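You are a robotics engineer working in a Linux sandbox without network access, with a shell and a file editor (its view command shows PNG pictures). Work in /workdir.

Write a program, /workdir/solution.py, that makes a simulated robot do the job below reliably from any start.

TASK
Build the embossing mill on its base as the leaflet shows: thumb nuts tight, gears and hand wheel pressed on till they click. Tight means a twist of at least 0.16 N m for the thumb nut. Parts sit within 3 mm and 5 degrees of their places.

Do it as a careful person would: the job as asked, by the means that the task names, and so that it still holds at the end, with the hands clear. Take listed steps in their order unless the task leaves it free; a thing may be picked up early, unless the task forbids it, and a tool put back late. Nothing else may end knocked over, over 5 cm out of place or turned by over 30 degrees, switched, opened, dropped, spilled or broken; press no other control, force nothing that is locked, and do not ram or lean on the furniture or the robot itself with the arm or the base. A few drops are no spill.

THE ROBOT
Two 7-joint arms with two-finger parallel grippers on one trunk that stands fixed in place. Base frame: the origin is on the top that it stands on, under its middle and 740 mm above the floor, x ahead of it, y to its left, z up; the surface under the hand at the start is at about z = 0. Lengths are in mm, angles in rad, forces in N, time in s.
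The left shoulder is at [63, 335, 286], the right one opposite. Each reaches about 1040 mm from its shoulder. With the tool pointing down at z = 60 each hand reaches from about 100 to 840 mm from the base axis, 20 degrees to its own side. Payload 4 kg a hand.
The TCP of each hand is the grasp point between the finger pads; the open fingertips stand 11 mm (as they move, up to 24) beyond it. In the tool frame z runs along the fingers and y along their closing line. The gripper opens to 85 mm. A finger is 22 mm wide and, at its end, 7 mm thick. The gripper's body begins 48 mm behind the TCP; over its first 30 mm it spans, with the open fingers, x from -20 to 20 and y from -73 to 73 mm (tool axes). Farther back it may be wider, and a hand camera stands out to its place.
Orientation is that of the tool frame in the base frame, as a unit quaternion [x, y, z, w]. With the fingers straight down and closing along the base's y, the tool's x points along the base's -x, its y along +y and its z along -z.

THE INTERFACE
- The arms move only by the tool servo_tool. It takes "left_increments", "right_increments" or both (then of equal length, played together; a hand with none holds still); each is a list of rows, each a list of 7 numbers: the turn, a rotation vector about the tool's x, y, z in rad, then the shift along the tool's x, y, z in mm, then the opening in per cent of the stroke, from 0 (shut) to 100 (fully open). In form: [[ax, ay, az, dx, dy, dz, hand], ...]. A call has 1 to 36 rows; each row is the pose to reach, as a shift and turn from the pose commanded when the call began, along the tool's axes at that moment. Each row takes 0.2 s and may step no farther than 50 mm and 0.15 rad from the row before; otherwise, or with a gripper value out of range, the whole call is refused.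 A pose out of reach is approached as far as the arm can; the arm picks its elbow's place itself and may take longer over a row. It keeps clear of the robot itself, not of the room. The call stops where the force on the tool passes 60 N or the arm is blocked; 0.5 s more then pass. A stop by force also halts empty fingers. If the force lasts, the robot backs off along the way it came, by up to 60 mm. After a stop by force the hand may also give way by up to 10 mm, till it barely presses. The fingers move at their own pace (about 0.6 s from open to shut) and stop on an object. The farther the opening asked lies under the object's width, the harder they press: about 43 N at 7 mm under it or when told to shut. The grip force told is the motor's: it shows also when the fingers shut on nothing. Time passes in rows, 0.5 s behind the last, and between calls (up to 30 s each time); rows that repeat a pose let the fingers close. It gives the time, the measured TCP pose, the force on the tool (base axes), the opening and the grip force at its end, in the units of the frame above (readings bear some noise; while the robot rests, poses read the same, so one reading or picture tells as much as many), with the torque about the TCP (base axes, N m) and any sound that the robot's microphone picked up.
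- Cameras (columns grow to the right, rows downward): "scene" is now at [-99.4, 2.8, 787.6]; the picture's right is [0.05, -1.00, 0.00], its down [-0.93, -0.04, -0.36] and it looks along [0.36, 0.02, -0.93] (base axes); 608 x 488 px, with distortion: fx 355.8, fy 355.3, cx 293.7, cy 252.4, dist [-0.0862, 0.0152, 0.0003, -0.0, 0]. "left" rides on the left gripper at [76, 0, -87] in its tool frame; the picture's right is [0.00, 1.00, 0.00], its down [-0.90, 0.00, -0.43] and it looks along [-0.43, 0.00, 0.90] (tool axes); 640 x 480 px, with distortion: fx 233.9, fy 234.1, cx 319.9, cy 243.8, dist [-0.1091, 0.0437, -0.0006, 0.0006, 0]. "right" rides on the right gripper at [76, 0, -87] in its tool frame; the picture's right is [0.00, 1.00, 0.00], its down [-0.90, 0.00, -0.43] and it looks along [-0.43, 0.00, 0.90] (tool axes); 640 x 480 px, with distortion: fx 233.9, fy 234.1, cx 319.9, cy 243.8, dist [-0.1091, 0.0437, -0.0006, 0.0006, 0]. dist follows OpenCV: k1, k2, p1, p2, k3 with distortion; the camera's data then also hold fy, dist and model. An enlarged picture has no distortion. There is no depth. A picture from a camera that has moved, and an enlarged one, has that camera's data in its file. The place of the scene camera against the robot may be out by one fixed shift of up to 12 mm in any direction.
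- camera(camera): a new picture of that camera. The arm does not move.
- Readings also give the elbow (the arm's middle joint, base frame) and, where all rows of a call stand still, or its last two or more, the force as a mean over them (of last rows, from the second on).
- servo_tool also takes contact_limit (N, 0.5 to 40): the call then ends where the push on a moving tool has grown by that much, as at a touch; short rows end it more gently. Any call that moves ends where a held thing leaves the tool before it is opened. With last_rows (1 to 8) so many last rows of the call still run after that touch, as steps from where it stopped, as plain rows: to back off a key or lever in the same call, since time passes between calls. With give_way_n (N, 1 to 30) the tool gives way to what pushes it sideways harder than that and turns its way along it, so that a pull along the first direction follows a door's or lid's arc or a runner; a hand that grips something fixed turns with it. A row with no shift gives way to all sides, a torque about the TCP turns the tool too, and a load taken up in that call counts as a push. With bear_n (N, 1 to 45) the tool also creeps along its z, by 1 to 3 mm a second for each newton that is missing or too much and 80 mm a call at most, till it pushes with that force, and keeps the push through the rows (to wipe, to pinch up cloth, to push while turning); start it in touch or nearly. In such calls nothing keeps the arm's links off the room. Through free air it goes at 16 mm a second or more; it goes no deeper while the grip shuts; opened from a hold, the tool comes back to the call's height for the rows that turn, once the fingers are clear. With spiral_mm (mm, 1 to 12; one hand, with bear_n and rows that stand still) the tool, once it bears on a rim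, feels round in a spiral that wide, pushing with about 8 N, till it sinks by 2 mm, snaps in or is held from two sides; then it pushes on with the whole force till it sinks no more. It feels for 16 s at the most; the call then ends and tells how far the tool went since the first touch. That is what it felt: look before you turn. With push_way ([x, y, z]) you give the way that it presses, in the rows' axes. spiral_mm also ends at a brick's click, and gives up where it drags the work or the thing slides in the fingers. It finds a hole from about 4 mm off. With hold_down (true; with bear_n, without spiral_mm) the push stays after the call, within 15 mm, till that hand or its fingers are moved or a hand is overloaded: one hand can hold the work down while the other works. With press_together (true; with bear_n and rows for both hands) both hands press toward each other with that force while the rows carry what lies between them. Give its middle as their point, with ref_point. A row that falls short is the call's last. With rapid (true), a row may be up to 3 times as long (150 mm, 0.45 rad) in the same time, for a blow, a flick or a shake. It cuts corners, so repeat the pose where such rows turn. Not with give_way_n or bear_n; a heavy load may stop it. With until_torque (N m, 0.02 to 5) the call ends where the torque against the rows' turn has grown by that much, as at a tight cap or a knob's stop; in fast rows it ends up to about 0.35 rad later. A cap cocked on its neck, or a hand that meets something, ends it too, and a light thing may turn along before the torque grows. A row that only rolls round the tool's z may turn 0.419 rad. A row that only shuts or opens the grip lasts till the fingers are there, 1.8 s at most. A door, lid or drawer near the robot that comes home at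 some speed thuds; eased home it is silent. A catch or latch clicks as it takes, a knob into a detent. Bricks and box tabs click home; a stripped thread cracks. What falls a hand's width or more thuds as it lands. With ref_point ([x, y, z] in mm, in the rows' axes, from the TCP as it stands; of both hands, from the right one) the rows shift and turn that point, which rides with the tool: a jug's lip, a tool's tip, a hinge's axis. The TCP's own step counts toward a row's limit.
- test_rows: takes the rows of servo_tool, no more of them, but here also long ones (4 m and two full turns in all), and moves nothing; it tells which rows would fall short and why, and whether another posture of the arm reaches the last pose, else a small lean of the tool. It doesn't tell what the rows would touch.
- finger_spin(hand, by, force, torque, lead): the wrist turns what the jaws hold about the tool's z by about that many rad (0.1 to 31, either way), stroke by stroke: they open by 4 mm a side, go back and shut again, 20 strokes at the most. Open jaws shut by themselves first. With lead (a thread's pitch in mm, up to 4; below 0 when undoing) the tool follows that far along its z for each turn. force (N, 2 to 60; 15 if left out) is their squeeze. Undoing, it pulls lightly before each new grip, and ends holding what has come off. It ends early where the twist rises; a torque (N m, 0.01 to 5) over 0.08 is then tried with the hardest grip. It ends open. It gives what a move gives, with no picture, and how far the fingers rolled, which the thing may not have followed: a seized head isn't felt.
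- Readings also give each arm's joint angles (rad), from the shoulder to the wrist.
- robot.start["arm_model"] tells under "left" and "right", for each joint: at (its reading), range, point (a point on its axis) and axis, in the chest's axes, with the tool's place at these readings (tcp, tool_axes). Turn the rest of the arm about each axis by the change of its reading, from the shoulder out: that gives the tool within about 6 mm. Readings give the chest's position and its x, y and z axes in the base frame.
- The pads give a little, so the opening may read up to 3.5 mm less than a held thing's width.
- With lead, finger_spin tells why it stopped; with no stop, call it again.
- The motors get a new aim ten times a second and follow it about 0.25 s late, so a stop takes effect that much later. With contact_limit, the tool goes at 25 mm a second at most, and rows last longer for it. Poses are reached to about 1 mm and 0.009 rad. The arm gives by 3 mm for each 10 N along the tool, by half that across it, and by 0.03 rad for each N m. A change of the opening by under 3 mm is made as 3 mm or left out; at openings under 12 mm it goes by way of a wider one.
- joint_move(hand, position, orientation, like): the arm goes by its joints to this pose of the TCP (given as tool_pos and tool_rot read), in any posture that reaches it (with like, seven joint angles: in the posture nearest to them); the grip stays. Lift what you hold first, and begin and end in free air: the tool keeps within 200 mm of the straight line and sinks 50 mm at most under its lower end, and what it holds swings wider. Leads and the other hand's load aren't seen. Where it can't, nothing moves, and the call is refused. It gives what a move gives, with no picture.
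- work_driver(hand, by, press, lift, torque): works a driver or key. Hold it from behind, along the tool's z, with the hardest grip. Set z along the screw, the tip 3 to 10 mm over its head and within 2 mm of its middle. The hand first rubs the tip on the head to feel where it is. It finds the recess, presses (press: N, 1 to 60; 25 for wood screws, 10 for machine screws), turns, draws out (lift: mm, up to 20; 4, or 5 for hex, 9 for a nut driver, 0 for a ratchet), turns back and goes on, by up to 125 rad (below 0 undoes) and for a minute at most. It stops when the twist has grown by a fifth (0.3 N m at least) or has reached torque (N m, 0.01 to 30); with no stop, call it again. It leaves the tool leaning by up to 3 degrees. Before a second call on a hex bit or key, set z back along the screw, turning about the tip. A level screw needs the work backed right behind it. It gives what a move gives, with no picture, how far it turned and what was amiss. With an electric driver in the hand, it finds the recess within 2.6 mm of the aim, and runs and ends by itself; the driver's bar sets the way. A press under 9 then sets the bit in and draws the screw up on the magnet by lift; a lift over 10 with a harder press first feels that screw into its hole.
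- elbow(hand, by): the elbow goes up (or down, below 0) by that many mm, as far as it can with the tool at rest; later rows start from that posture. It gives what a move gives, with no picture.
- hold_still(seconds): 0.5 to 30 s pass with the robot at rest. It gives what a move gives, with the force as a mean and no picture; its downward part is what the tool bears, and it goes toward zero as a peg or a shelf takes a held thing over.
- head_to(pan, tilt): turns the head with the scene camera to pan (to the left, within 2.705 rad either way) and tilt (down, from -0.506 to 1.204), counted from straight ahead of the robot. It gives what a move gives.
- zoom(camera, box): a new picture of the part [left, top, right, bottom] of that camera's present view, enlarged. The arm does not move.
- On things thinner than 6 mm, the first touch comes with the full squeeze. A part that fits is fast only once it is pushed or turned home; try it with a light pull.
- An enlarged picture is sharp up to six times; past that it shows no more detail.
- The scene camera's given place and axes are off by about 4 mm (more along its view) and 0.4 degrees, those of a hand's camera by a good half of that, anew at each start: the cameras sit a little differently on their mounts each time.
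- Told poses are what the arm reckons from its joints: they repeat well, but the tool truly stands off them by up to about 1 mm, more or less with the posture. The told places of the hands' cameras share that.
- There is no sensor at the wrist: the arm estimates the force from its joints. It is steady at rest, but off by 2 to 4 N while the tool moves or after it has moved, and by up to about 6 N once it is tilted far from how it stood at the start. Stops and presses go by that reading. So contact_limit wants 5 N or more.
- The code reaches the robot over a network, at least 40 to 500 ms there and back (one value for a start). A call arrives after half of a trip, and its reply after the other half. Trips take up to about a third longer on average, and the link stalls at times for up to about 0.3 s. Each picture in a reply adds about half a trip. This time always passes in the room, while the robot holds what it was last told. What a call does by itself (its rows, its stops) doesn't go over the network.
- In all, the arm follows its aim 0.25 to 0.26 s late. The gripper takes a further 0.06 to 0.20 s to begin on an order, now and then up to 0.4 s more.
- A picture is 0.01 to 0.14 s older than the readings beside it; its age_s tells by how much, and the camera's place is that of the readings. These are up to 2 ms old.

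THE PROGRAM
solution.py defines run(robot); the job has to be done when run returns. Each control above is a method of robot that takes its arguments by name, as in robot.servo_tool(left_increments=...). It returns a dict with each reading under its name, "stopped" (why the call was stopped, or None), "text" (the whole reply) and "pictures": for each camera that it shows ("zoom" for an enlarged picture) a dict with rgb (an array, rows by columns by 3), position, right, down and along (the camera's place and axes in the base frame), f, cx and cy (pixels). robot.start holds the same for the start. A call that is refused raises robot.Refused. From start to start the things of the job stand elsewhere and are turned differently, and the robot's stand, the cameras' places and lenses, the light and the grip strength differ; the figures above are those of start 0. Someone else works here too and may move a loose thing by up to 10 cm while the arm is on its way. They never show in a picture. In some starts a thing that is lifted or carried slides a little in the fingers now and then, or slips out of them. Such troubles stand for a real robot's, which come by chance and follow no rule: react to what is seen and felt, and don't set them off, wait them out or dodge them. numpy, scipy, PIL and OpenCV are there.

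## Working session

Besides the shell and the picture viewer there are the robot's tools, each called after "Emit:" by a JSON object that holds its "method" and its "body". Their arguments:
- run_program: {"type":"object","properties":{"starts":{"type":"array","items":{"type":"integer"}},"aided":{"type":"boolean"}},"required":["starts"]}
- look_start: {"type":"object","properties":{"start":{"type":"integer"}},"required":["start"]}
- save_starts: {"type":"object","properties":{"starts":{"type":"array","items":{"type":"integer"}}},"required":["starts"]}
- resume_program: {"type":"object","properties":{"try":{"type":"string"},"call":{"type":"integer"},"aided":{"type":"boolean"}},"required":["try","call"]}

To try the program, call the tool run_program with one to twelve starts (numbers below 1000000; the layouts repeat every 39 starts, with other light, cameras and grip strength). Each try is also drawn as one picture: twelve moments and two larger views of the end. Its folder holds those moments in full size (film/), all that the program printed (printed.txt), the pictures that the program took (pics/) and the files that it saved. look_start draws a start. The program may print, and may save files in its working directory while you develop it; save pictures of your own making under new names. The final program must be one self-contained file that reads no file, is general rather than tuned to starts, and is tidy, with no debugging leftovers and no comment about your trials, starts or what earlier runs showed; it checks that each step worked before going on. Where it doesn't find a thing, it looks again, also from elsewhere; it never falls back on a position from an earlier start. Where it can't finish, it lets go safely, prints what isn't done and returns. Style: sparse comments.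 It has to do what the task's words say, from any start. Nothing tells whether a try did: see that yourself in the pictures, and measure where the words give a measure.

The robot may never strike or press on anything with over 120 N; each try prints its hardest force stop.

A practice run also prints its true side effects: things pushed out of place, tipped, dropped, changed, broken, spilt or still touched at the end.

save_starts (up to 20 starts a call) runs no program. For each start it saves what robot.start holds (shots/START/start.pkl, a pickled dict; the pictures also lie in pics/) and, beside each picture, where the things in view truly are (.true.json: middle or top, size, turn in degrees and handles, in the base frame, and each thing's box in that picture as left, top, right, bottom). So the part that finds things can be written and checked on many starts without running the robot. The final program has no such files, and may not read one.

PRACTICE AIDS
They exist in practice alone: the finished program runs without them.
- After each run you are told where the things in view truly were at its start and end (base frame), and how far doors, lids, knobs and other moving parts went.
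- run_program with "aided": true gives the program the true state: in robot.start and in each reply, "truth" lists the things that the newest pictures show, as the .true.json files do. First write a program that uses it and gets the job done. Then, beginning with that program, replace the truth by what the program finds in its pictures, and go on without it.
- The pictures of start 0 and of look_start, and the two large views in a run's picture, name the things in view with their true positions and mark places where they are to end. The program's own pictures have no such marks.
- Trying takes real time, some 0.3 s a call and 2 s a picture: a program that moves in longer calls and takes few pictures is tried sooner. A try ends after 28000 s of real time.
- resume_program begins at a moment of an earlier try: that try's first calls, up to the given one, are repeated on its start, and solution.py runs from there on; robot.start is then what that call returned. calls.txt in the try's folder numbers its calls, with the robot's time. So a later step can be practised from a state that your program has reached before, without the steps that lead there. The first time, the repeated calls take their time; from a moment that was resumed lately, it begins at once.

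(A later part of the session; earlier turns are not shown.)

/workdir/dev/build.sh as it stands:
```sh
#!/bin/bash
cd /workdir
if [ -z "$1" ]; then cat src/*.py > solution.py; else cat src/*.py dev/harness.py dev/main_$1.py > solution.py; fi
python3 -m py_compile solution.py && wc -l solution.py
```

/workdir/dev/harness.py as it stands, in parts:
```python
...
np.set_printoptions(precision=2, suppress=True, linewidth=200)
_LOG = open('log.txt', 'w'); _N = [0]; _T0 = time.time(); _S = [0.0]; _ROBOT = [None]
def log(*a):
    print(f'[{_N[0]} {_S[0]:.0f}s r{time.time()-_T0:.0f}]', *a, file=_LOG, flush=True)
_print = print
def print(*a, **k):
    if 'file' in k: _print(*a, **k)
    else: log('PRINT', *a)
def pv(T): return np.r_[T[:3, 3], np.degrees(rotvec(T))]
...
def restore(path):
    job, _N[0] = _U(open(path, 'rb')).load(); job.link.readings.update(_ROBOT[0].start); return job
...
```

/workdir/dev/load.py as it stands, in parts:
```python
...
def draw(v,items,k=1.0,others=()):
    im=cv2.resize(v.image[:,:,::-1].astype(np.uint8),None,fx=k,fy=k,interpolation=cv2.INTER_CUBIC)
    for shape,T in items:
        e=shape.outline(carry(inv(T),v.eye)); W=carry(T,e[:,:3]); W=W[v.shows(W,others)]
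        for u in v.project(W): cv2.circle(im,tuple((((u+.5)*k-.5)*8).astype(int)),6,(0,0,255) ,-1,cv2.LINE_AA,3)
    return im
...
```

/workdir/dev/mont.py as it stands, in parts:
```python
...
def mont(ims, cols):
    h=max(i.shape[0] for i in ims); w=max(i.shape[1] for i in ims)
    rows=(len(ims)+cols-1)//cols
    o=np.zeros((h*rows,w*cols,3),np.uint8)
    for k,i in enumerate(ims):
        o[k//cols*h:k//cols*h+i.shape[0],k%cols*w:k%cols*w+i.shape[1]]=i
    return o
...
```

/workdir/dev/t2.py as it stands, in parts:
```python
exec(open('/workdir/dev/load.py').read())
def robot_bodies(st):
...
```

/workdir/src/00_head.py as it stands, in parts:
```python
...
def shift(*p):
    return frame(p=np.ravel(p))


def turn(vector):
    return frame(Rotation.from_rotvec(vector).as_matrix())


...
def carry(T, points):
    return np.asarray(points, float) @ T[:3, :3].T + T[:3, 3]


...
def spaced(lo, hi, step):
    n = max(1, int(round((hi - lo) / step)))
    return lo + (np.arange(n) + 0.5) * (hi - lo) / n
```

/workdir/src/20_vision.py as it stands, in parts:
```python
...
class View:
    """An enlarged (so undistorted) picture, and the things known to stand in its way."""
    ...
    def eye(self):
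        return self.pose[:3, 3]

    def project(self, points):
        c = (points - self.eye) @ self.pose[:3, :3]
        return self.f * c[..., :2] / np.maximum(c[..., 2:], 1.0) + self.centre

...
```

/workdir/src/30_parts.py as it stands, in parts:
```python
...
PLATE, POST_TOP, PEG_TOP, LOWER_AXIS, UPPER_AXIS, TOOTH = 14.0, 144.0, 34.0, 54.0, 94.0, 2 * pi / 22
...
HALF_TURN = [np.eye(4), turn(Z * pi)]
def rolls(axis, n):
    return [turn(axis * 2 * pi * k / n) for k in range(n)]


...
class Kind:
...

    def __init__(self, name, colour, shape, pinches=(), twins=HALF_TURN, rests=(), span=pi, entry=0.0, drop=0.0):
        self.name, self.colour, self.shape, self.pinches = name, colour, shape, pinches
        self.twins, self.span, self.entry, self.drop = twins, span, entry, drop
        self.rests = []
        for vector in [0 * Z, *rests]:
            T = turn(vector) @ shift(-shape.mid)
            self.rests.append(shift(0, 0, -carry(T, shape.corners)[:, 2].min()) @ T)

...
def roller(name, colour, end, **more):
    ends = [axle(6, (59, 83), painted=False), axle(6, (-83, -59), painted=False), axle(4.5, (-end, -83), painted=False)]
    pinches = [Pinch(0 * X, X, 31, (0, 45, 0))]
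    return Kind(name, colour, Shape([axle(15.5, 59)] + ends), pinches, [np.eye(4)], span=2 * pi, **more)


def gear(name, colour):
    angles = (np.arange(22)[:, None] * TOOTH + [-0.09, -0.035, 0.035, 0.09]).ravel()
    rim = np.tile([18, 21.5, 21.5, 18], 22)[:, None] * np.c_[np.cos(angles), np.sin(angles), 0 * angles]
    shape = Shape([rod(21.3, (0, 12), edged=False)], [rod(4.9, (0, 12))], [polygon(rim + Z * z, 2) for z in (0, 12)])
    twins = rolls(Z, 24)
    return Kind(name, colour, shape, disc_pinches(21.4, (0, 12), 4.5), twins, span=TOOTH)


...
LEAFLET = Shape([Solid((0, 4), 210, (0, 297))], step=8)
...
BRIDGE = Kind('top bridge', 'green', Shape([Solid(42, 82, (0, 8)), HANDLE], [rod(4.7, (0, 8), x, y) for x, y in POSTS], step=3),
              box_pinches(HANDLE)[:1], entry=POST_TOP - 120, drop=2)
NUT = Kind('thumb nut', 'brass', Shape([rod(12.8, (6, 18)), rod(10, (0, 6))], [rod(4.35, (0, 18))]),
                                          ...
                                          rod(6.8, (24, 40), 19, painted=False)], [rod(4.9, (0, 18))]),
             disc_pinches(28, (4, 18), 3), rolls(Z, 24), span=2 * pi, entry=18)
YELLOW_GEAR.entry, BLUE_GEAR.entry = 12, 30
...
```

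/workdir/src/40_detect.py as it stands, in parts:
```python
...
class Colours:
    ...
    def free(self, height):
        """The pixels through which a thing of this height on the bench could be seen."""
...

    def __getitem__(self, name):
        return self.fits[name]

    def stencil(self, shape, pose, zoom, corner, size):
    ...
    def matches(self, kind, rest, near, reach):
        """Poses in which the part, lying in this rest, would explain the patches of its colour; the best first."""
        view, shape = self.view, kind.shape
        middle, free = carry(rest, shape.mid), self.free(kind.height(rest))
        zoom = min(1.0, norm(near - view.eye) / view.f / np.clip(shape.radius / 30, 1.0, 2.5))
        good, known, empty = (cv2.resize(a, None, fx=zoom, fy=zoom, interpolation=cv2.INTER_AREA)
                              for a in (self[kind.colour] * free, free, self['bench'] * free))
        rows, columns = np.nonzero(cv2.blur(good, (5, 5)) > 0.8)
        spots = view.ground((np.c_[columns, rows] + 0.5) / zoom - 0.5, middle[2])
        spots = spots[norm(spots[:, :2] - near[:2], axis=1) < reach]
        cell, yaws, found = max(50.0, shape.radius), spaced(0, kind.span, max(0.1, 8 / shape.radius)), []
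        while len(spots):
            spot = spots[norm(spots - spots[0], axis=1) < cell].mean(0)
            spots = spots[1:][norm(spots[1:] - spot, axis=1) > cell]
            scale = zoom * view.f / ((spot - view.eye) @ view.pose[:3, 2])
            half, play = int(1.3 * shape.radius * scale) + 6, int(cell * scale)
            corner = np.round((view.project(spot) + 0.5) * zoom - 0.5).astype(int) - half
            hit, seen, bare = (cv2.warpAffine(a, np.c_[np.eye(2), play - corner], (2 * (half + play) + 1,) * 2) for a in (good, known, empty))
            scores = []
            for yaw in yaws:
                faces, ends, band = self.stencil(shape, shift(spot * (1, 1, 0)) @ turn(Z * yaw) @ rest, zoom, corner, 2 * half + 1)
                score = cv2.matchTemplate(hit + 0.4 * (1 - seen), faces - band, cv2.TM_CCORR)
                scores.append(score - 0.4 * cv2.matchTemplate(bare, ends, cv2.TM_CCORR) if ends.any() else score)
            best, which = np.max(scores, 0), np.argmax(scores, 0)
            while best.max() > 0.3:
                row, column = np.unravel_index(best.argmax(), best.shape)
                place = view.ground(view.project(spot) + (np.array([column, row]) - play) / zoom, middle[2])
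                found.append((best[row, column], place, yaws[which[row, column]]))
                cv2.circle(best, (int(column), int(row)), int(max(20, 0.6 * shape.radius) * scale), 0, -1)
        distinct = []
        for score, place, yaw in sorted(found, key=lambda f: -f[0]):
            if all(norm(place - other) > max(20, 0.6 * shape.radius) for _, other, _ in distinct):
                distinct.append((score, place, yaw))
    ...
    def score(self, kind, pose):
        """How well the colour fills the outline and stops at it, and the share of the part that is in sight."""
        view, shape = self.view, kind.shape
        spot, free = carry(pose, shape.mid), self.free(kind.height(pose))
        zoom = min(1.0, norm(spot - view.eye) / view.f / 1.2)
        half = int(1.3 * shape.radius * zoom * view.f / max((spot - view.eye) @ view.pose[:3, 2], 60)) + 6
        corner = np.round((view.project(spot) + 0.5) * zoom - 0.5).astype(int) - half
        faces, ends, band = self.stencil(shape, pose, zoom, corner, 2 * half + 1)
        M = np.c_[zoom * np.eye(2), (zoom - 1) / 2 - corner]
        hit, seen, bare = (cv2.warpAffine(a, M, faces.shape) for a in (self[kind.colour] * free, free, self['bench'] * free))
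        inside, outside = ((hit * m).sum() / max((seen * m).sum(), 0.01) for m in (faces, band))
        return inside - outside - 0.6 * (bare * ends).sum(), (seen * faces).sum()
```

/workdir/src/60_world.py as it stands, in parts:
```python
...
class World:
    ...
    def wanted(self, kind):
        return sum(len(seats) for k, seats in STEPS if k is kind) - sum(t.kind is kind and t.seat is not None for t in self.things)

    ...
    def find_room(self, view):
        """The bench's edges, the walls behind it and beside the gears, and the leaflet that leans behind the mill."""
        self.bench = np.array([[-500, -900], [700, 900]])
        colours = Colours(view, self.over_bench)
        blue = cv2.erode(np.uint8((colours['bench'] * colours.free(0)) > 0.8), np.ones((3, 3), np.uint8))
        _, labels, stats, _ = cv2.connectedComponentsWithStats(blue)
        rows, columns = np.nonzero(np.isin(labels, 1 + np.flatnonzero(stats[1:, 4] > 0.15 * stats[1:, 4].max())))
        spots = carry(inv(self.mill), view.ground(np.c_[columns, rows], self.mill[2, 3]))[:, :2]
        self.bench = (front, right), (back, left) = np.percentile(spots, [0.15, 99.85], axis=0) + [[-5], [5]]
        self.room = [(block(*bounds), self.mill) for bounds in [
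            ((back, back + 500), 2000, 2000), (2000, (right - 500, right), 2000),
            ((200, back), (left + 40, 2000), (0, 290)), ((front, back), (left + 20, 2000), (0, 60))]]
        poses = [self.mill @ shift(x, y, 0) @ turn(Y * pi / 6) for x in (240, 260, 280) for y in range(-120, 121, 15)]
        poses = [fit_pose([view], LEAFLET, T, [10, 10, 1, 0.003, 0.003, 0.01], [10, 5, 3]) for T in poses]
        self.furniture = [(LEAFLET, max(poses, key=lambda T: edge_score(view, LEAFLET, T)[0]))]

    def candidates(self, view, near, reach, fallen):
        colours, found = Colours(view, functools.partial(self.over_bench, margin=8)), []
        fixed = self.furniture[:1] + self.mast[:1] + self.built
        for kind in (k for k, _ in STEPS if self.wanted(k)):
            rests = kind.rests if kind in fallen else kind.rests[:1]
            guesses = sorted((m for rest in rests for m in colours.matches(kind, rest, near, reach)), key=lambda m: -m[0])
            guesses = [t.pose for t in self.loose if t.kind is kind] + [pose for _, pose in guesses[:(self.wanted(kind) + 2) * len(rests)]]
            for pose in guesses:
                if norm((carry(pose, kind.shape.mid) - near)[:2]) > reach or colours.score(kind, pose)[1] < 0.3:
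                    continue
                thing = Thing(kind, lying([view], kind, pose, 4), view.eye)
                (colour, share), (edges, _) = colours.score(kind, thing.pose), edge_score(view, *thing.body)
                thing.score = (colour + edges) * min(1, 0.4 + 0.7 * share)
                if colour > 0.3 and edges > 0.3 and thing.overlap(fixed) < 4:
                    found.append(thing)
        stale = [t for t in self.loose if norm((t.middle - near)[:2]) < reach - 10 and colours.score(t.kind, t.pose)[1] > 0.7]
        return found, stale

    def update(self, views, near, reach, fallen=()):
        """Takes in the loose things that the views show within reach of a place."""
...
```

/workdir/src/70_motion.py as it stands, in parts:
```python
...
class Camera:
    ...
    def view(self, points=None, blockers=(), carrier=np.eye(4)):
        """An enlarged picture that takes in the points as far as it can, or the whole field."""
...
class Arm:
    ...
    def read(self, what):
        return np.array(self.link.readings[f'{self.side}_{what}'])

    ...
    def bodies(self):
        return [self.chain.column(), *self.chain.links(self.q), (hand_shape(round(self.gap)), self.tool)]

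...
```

View /workdir/view/a.jpg

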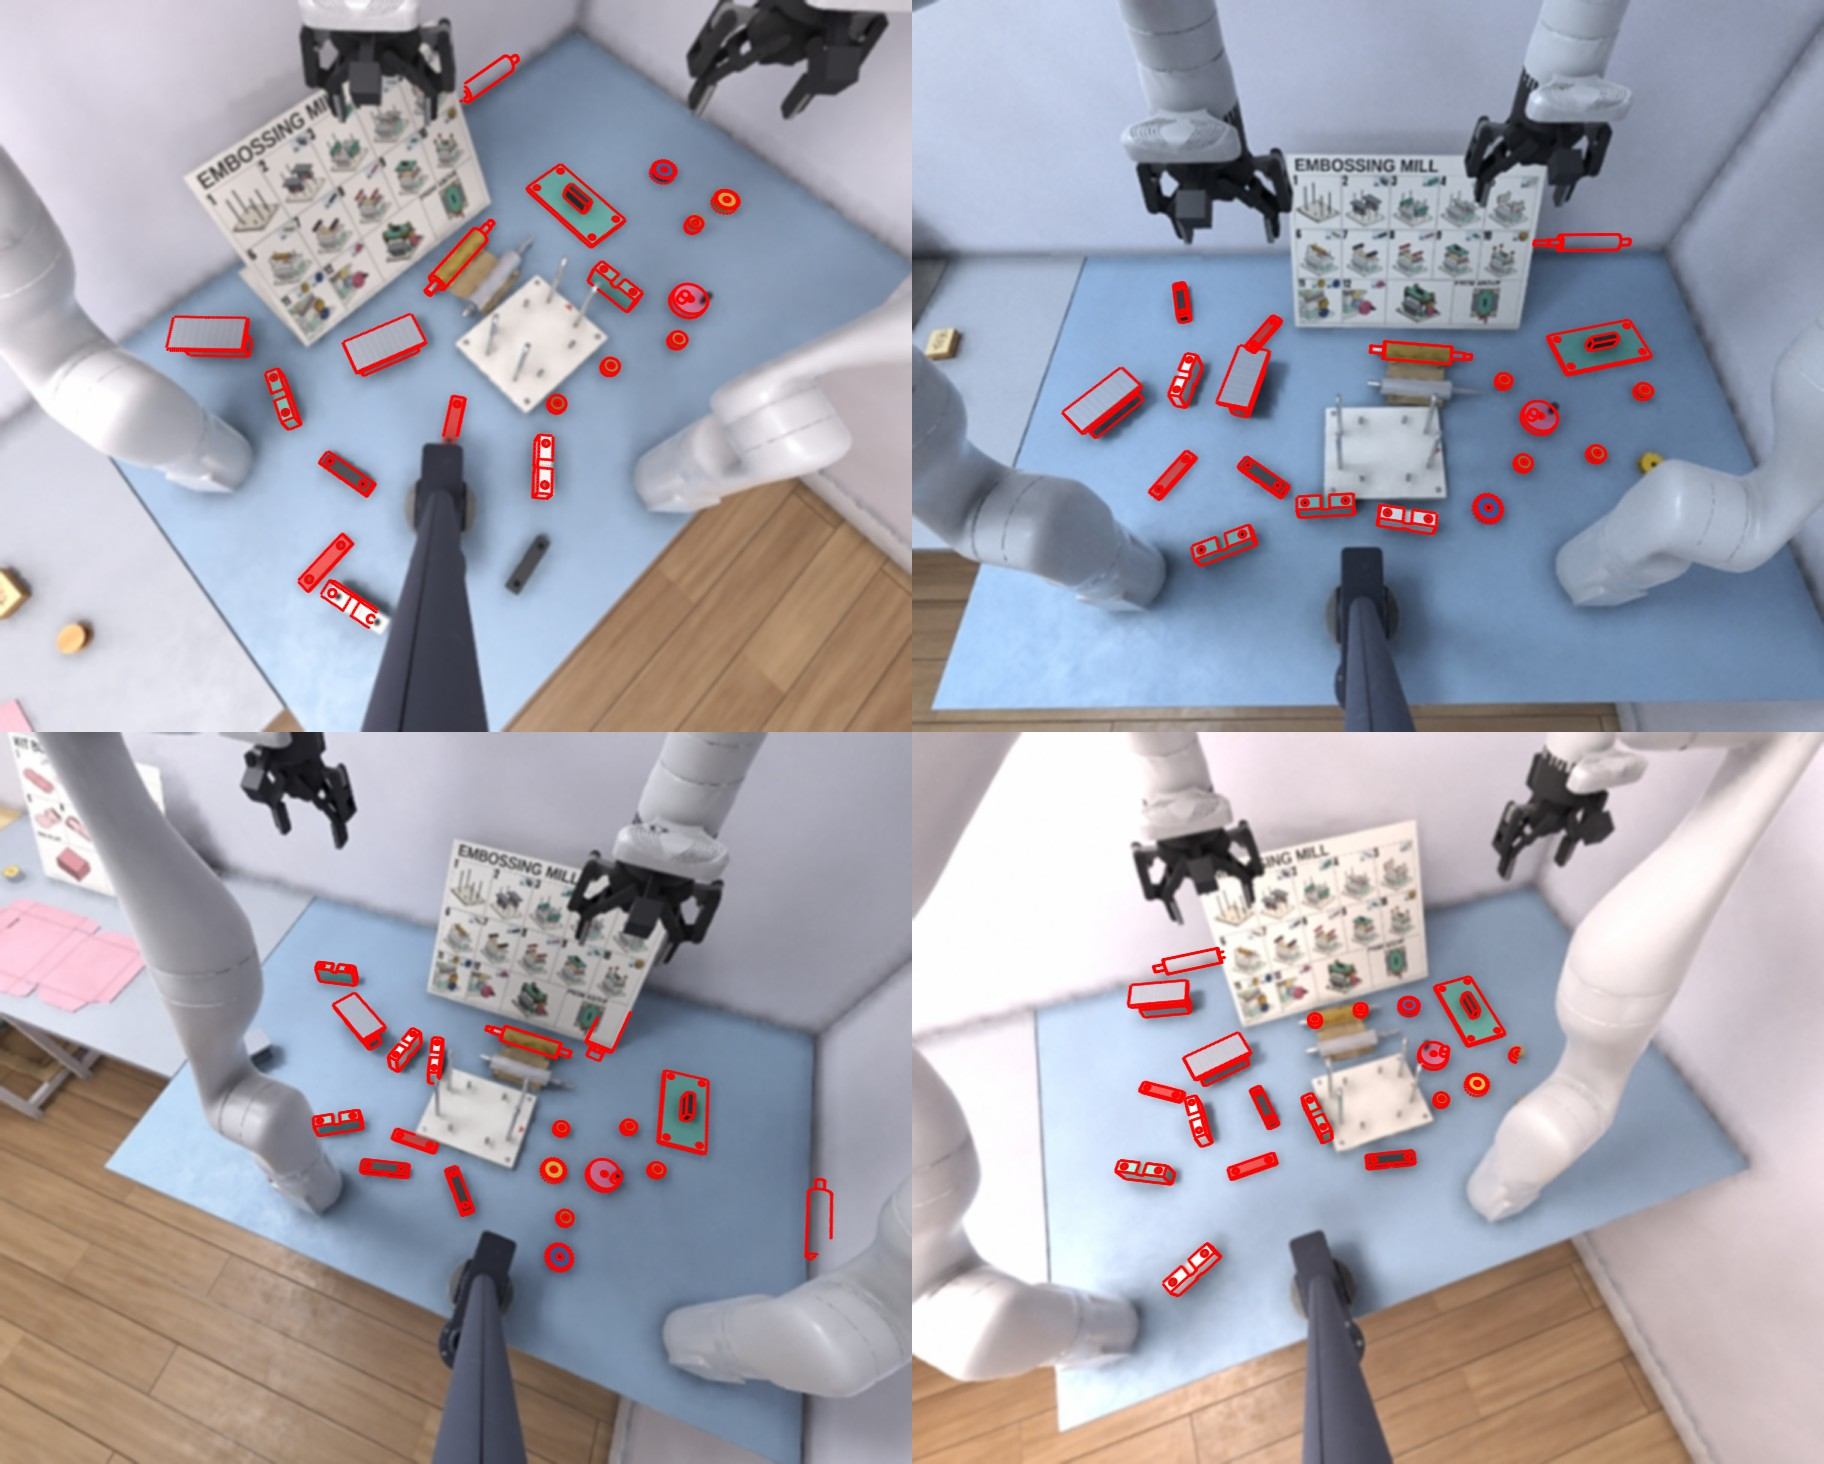

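```bash
cd /workdir && python3 - <<'E'
s=open('src/40_detect.py').read()
s=s.replace('''        good, known, empty = (cv2.resize(a, None, fx=zoom, fy=zoom, interpolation=cv2.INTER_AREA)
                              for a in (self[kind.colour] * free, free, self['bench'] * free))
        rows, columns = np.nonzero(cv2.blur(good, (5, 5)) > 0.8)''','''        layers = cv2.resize(self.layers(kind, free), None, fx=zoom, fy=zoom, interpolation=cv2.INTER_AREA)
        rows, columns = np.nonzero(cv2.blur(layers[..., 0] * layers[..., 1], (5, 5)) > 0.8)''')
s=s.replace('''            hit, seen, bare = (cv2.warpAffine(a, np.c_[np.eye(2), play - corner], (2 * (half + play) + 1,) * 2) for a in (good, known, empty))
''','''            hit, seen, wrong = cv2.split(cv2.warpAffine(layers, np.c_[np.eye(2), play - corner], (2 * (half + play) + 1,) * 2))
            hit = hit * seen + (0.2 + 0.5 * hit) * (1 - seen)
''')
s=s.replace("cv2.matchTemplate(hit + 0.4 * (1 - seen), faces - band, cv2.TM_CCORR)","cv2.matchTemplate(hit, faces - band, cv2.TM_CCORR)")
s=s.replace("score - 0.4 * cv2.matchTemplate(bare, ends, cv2.TM_CCORR)","score - 0.3 * cv2.matchTemplate(wrong, ends, cv2.TM_CCORR)")
s=s.replace("while best.max() > 0.3:","while best.max() > 0.25:")
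s=s.replace('''        hit, seen, bare = (cv2.warpAffine(a, M, faces.shape) for a in (self[kind.colour] * free, free, self['bench'] * free))
        inside, outside = ((hit * m).sum() / max((seen * m).sum(), 0.01) for m in (faces, band))
        return inside - outside - 0.6 * (bare * ends).sum(), (seen * faces).sum()
''','''        hit, seen, wrong = cv2.split(cv2.warpAffine(self.layers(kind, free), M, faces.shape))
        share = (seen * faces).sum()
        inside, outside = (hit * seen * faces).sum() / max(share, 0.01), (hit * (0.6 + 0.4 * seen) * band).sum()
        return inside - outside - 0.3 * (wrong * ends).sum(), share
''')
s=s.replace('''    def __getitem__(self, name):
        return self.fits[name]
''','''    def layers(self, kind, free):
        return cv2.merge([self.fits[kind.colour], free, free * (1 - self.fits[kind.trim])])
''')
open('src/40_detect.py','w').write(s)
s=open('src/60_world.py').read().replace("colours['bench']","colours.fits['bench']"); open('src/60_world.py','w').write(s)
s=open('src/30_parts.py').read()
s=s.replace("entry=0.0, drop=0.0):","entry=0.0, drop=0.0, trim='steel'):").replace("self.name, self.colour, self.shape, self.pinches = name, colour, shape, pinches","self.name, self.colour, self.trim, self.shape, self.pinches = name, colour, trim, shape, pinches")
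s=s.replace("entry=POST_TOP - 120, drop=2)","entry=POST_TOP - 120, drop=2, trim='black')").replace("span=2 * pi, entry=18)","span=2 * pi, entry=18, trim='black')")
open('src/30_parts.py','w').write(s)
E
python3 dev/t2.py 0 && dev/build.sh survey
```

```text
0 mill [ 278.52 -126.85   -5.71] 45.3 None bench [-350. -599.  451.  607.] leaf [243.  64.] n 20 low [('yellow gear', np.float64(1.19)), ('plain roller', np.float64(1.06))] 3.6 10.8
1163 solution.py
```

Emit:
{"method": "run_program", "body": {"starts": [12]}}

```text
start 12: the program ran to its end; ended at 47 s after 28 calls; force stops 0; side effects: none; picture: runs/011_start12/film.png
truly, at the start (base frame, mm): side cheek middle [180.0, 346.0, 20.0], turned -148.0 degrees; side cheek middle [512.0, 523.0, 20.0], turned 15.0 degrees; white bearing middle [378.0, 296.0, 20.0], turned 78.0 degrees; white bearing middle [377.0, 228.0, 20.0], turned -74.0 degrees; black bearing middle [146.0, 89.0, 9.0], turned -48.0 degrees; black bearing middle [134.0, 229.0, 9.0], turned 15.0 degrees; pressure pad middle [71.0, 434.0, 4.0], turned 138.0 degrees; pressure pad middle [207.0, 202.0, 4.0], turned -179.0 degrees; feed table middle [399.0, 406.0, 28.0], turned -120.0 degrees; feed table middle [239.0, 586.0, 28.0], turned 148.0 degrees; plain roller middle [420.0, 50.0, 22.0], turned -175.0 degrees; patterned roller middle [492.0, 59.0, 22.0], turned -177.0 degrees; top bridge middle [459.0, -257.0, 16.0], turned 6.0 degrees; thumb nut middle [312.0, -226.0, 9.0], turned 144.0 degrees; thumb nut middle [328.0, -46.0, 9.0], turned -92.0 degrees; thumb nut middle [379.0, -163.0, 9.0], turned -66.0 degrees
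truly, at the end (base frame, mm): side cheek middle [180.0, 346.0, 20.0], turned -148.0 degrees; side cheek middle [512.0, 523.0, 20.0], turned 15.0 degrees; white bearing middle [378.0, 296.0, 20.0], turned 78.0 degrees; white bearing middle [377.0, 228.0, 20.0], turned -74.0 degrees; black bearing middle [146.0, 89.0, 9.0], turned -48.0 degrees; black bearing middle [134.0, 229.0, 9.0], turned 15.0 degrees; pressure pad middle [207.0, 202.0, 4.0], turned -179.0 degrees; feed table middle [399.0, 406.0, 28.0], turned -120.0 degrees; feed table middle [239.0, 586.0, 28.0], turned 148.0 degrees; plain roller middle [420.0, 50.0, 22.0], turned -175.0 degrees; patterned roller middle [492.0, 59.0, 22.0], turned -177.0 degrees; top bridge middle [459.0, -257.0, 16.0], turned 6.0 degrees; thumb nut middle [312.0, -226.0, 9.0], turned 144.0 degrees; thumb nut middle [328.0, -46.0, 9.0], turned -92.0 degrees; thumb nut middle [379.0, -163.0, 9.0], turned -66.0 degrees; thumb nut middle [166.0, -96.0, 9.0], turned 176.0 degrees
```

```bash
cd /workdir && cat $(ls -d runs/*_start12 | tail -1)/log.txt | cut -c1-420
```

```text
[1 0s r1] zoom scene [  0   0 608 488]
[2 0s r4] zoom scene [249 195 383 303]
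[3 6s r7] servo_tool left 14 {} [525.1, 329.2, 794.6] gap 85.0 F [-0.7, 2.1, -1.5]  
[4 8s r8] servo_tool right 7 {} [301.8, 112.5, 279.3] gap 85.0 F [1.0, 0.7, -0.1]  
[5 8s r8] zoom right [215 113 431 275]
[6 12s r10] servo_tool right 14 {} [327.0, 56.1, 209.3] gap 85.0 F [0.2, 1.8, -0.8]  
[7 12s r11] zoom right [142  45 502 316]
[8 16s r13] servo_tool right 15 {} [341.5, 122.2, 237.0] gap 85.0 F [-1.6, 0.5, 0.3]  
[9 16s r13] zoom right [183  91 464 302]
[10 19s r15] servo_tool right 14 {} [296.4, 146.1, 207.2] gap 85.0 F [0.5, 0.2, 0.2]  
[11 19s r15] zoom right [142  54 517 335]
[12 25s r19] servo_tool right 22 {} [524.2, -327.3, 795.2] gap 85.0 F [-0.2, 0.3, 0.2]  
[13 29s r21] servo_tool left 18 {} [297.4, 113.1, 272.1] gap 85.0 F [0.6, 0.1, -0.1]  
[14 29s r21] zoom left [198 113 441 295]
[15 33s r23] servo_tool left 14 {} [238.2, 107.1, 201.6] gap 85.0 F [0.4, -0.6, 0.8]  
[16 33s r24] zoom left [196 101 447 289]
[17 37s r26] servo_tool left 15 {} [300.8, 76.0, 229.0] gap 85.0 F [0.2, -0.6, -0.6]  
[18 37s r26] zoom left [174  95 472 319]
[19 40s r28] servo_tool left 14 {} [336.2, 111.9, 198.5] gap 85.0 F [0.8, -2.0, -1.1]  
[20 40s r29] zoom left [188  93 459 296]
[21 45s r32] servo_tool left 19 {} [523.6, 327.6, 795.6] gap 85.0 F [-0.1, 2.0, -1.8]  
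[22 45s r33] zoom scene [  0   0 608 488]
[23 45s r34] zoom scene [309 266 581 485]
[24 45s r34] zoom scene [178 223 419 416]
[25 45s r35] zoom scene [ 71 186 275 350]
[26 45s r35] zoom scene [372 171 559 321]
[27 45s r35] zoom scene [261 140 425 271]
[28 45s r36] zoom scene [157 109 311 232]
[28 45s r55] update 19 [('thumb nut', 167.9, -95.7, 9.0, 0, 1.81), ('pressure pad', 208.9, 201.3, 3.9, 91, 1.78), ('black bearing', 136.0, 227.8, 8.9, 105, 1.75), ('side cheek', 513.7, 523.1, 19.7, 104, 1.72), ('thumb nut', 330.5, -45.7, 8.9, 0, 1.69), ('blue gear', 103.1, -103.9, 6.0, 8, 1.68), ('thumb nut', 381.2, -163.0, 9.0, 0, 1.68), ('side cheek', 181.4, 345.0, 20.0, 122, 1.66), ('thumb nut', 313.5, -225.3, 9.0
[28 45s r55] mill [299.01 109.6   -0.19  -0.2   -0.02   0.01] bench [-347.48 -599.86  451.47  599.73] corr [array([ 3.64, -2.72,  1.07, -0.03, -0.02, -0.06]), array([ 0.48, -0.5 , -1.57,  0.2 ,  0.04,  0.02]), array([-1.93, 10.09, -0.19, -0.07,  0.12, -0.04])] [array([-0.59, -0.1 , -0.43,  0.89, -0.18,  1.21,  2.2 ]), array([ 2.32,  0.14,  2.66,  0.9 , -0.36,  1.25, -1.75])]
[28 45s r55] CKPT prepared call 28
```

```bash
cd /workdir && grep update runs/011_start12/log.txt
```

```text
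[28 45s r55] update 19 [('thumb nut', 167.9, -95.7, 9.0, 0, 1.81), ('pressure pad', 208.9, 201.3, 3.9, 91, 1.78), ('black bearing', 136.0, 227.8, 8.9, 105, 1.75), ('side cheek', 513.7, 523.1, 19.7, 104, 1.72), ('thumb nut', 330.5, -45.7, 8.9, 0, 1.69), ('blue gear', 103.1, -103.9, 6.0, 8, 1.68), ('thumb nut', 381.2, -163.0, 9.0, 0, 1.68), ('side cheek', 181.4, 345.0, 20.0, 122, 1.66), ('thumb nut', 313.5, -225.3, 9.0, 0, 1.65), ('hand wheel', 269.4, -139.2, 20.0, -90, 1.65), ('white bearing', 378.9, 227.7, 20.0, 16, 1.64), ('white bearing', 380.0, 295.7, 19.9, 168, 1.62), ('feed table', 400.3, 405.9, 27.4, 150, 1.6), ('top bridge', 461.7, -256.2, 15.9, 95, 1.57), ('yellow gear', 246.8, -54.3, 6.0, 9, 1.54), ('black bearing', 148.1, 88.4, 8.9, 42, 1.49), ('patterned roller', 493.8, 70.6, 21.3, -180, 1.31), ('plain roller', 421.2, 50.8, 21.3, 1, 1.29), ('feed table', 572.7, -71.7, 27.6, 84, 1.02)]
```

View /workdir/runs/011_start12/film.png

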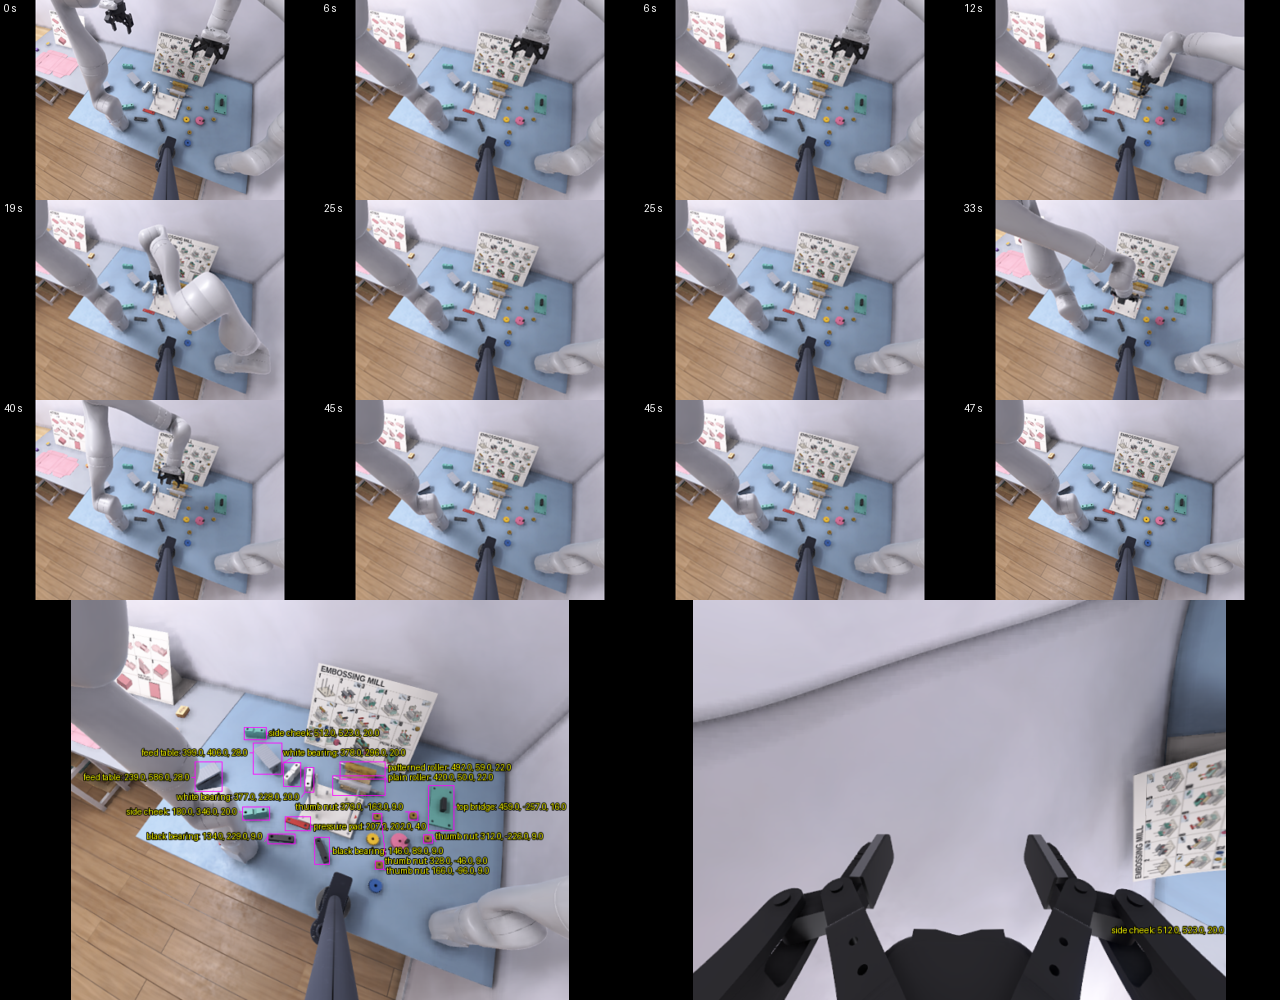

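```bash
cd /workdir && python3 - <<'E'
s=open('src/60_world.py').read()
a=s.index("        poses = [self.mill @ shift(x, y, 0) @ turn(Y * pi / 6)"); b=s.index('    def candidates')
s=s[:a]+'''        rim = np.array([(0, y, 0) for y in spaced(-205, 205, 10)] + [(0, y, z) for y in (-210, 210) for z in spaced(5, 125, 6)])
        out = np.where(rim[:, 2:] == 0, -Z, np.sign(rim[:, 1:2]) * Y)
        known = colours.free(0)
        bare = colours.fits['bench'] * known + 0.5 * (1 - known)

        def contrast(T):
            pixels = np.float32(view.project(carry(T, [rim + 6 * out, rim - 6 * out])))
            return np.subtract(*cv2.remap(bare, pixels, None, cv2.INTER_LINEAR).mean(1))

        places = [self.mill @ shift(x, y, 0) @ turn(Y * pi / 6) for x in range(200, int(back) - 120, 4) for y in range(-160, 161, 4)]
        self.furniture = [(LEAFLET, max(places, key=contrast))]

'''+s[b:]
s=s.replace("            guesses = [t.pose for t in self.loose if t.kind is kind] + [pose for _, pose in guesses[:(self.wanted(kind) + 2) * len(rests)]]\n","""            guesses = [pose @ T for _, pose in guesses[:(self.wanted(kind) + 2) * len(rests)] for T in kind.lookalikes]
            guesses += [t.pose for t in self.loose if t.kind is kind]
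""")
s=s.replace("                if norm((carry(pose, kind.shape.mid) - near)[:2]) > reach or colours.score(kind, pose)[1] < 0.3:","                if norm((carry(pose, kind.shape.mid) - near)[:2]) > reach or np.less(colours.score(kind, pose), (0.15, 0.3)).any():")
open('src/60_world.py','w').write(s)
s=open('src/30_parts.py').read()
s=s.replace("drop=0.0, trim='steel'):","drop=0.0, trim='steel',\n                 lookalikes=HALF_TURN[:1]):").replace("self.twins, self.span, self.entry, self.drop = twins, span, entry, drop","self.twins, self.span, self.entry, self.drop, self.lookalikes = twins, span, entry, drop, lookalikes")
s=s.replace("[np.eye(4)], span=2 * pi, **more)","[np.eye(4)], span=2 * pi, lookalikes=HALF_TURN, **more)")
s=s.replace("twins, span=TOOTH)","twins, span=TOOTH, lookalikes=rolls(Z, 44)[:2])")
open('src/30_parts.py','w').write(s)
s=open('dev/harness.py').read().replace("_LOG = open('log.txt', 'w');","_LOG = sys.stdout if '_OFFLINE' in globals() else open('log.txt', 'w');")
s=s.replace("    else: log('PRINT', *a)","    elif '_OFFLINE' in globals(): _print(*a, **k)\n    else: log('PRINT', *a)")
open('dev/harness.py','w').write(s)
open('dev/load.py','a').write('''
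_OFFLINE=1
exec(open('/workdir/dev/harness.py').read())
class _R:
    start={}
    class Refused(Exception): pass
_ROBOT[0]=_R()
def rundir(s): return s if '/' in str(s) else sorted(glob.glob(f'/workdir/runs/*_start{s}'))[-1]
def zpic(d,n):
    p=pickle.load(open(f'{rundir(d)}/z{n}.pkl','rb')); p['rgb']=cv2.imdecode(p['rgb'],1); return p
def zview(job,d,n,cam,mill=True):
    p=zpic(d,n); job.link.readings.update(p['readings']); w=job.world
    c=job.head if cam=='scene' else [a for a in job.arms if a.side==cam][0].camera
    return View(p,c.correction,w.mast+[b for a in job.arms for b in a.bodies()]+(w.furniture+w.built)*mill)
''')
E
python3 dev/t2.py 0 5 12 30 | cut -c1-200; cat > dev/t4.py <<'E'
exec(open('/workdir/dev/load.py').read())
ims=[]
for d in sys.argv[1:]:
    job=restore(rundir(d)+'/prepared.ck'); w=job.world; w.things=[]
    ns=[int(l.split()[0][1:]) for l in open(rundir(d)+'/log.txt') if 'zoom scene' in l][2:9]
    w.find_room(zview(job,d,ns[0],'scene',False)); print(carry(inv(w.mill),w.furniture[0][1][:3,3]))
    vs=[zview(job,d,n,'scene') for n in ns[1:]]; t0=time.time()
    seen=w.update(vs,w.mill[:3,3],1000); print(time.time()-t0)
    ims+=[draw(v,[t.body for t in seen]) for v in vs]
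cv2.imwrite('view/a.jpg',mont(ims[:6],3),[1,90])
E
python3 dev/t4.py 12
```

```text
[0 0s r12] update 20 [('feed table', 241.6, 104.5, 27.4, 28, 1.73), ('side cheek', 375.8, -262.6, 20.0, 47, 1.73), ('pressure pad', -74.9, 164.5, 4.0, 140, 1.69), ('side cheek', 155.6, 255.1, 20.0, 26
0 mill [ 278.52 -126.85   -5.71] 45.3 None bench [-350. -599.  451.  607.] leaf [240.  64.] n 20 low [('yellow gear', np.float64(1.2)), ('plain roller', np.float64(1.06))] 2.7 9.2
[0 0s r24] update 19 [('thumb nut', 246.2, -392.8, 9.0, 0, 1.7), ('side cheek', 159.3, 41.0, 20.0, 93, 1.7), ('thumb nut', 230.4, -272.3, 9.0, 0, 1.68), ('thumb nut', 383.4, -263.7, 9.0, 0, 1.66), ('w
5 mill [251.99 -49.86   0.36] 0.6 None bench [-351. -600.  447.  598.] leaf [252. -56.] n 19 low [('plain roller', np.float64(1.29)), ('black bearing', np.float64(1.19))] 2.7 9.0
[0 0s r34] update 19 [('side cheek', 527.6, 531.9, 20.0, 103, 1.69), ('white bearing', 392.9, 234.8, 20.0, 16, 1.69), ('thumb nut', 179.4, -91.6, 9.0, 0, 1.65), ('white bearing', 393.7, 302.7, 20.0, 1
12 mill [309.36 114.74   4.77] 0.3 None bench [-353. -601.  450.  595.] leaf [252.  -0.] n 19 low [('yellow gear', np.float64(1.17)), ('feed table', np.float64(1.04))] 2.1 8.6
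[0 0s r44] update 18 [('side cheek', 287.3, 226.5, 20.0, 64, 1.74), ('side cheek', 291.2, -85.5, 20.0, 7, 1.58), ('white bearing', 99.6, 178.4, 20.0, 116, 1.58), ('white bearing', 356.4, 121.9, 20.0, 
30 mill [ 301.16 -195.8    -5.1 ] 0.2 None bench [-352. -598.  452.  606.] leaf [256. -20.] n 18 low [('thumb nut', np.float64(1.14)), ('yellow gear', np.float64(1.14))] 2.6 7.1
[256.   0.  -0.]
[28 0s r17] update 19 [('thumb nut', 167.9, -95.7, 9.0, 0, 1.81), ('pressure pad', 208.9, 201.3, 3.9, 91, 1.78), ('black bearing', 136.0, 227.8, 8.9, 105, 1.73), ('side cheek', 513.8, 523.1, 19.7, 104, 1.7), ('blue gear', 103.1, -104.0, 6.0, 8, 1.67), ('thumb nut', 330.5, -45.7, 9.0, 0, 1.67), ('thumb nut', 381.2, -163.0, 9.0, 0, 1.66), ('thumb nut', 313.6, -225.3, 9.0, 0, 1.64), ('hand wheel', 269.4, -139.2, 20.0, -90, 1.63), ('white bearing', 379.0, 227.7, 20.0, 16, 1.63), ('side cheek', 181.6, 344.8, 20.0, 122, 1.62), ('white bearing', 380.0, 295.7, 19.8, 168, 1.61), ('feed table', 400.3, 405.9, 27.4, 150, 1.58), ('yellow gear', 246.8, -54.3, 6.0, 9, 1.53), ('top bridge', 461.7, -256.2, 15.9, 95, 1.51), ('black bearing', 148.1, 88.4, 8.9, 42, 1.47), ('patterned roller', 493.7, 58.7, 21.3, 0, 1.34), ('plain roller', 421.3, 49.5, 21.1, 1, 1.31), ('feed table', 567.6, -71.0, 27.6, 84, 0.95)]
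16.516932487487793
```

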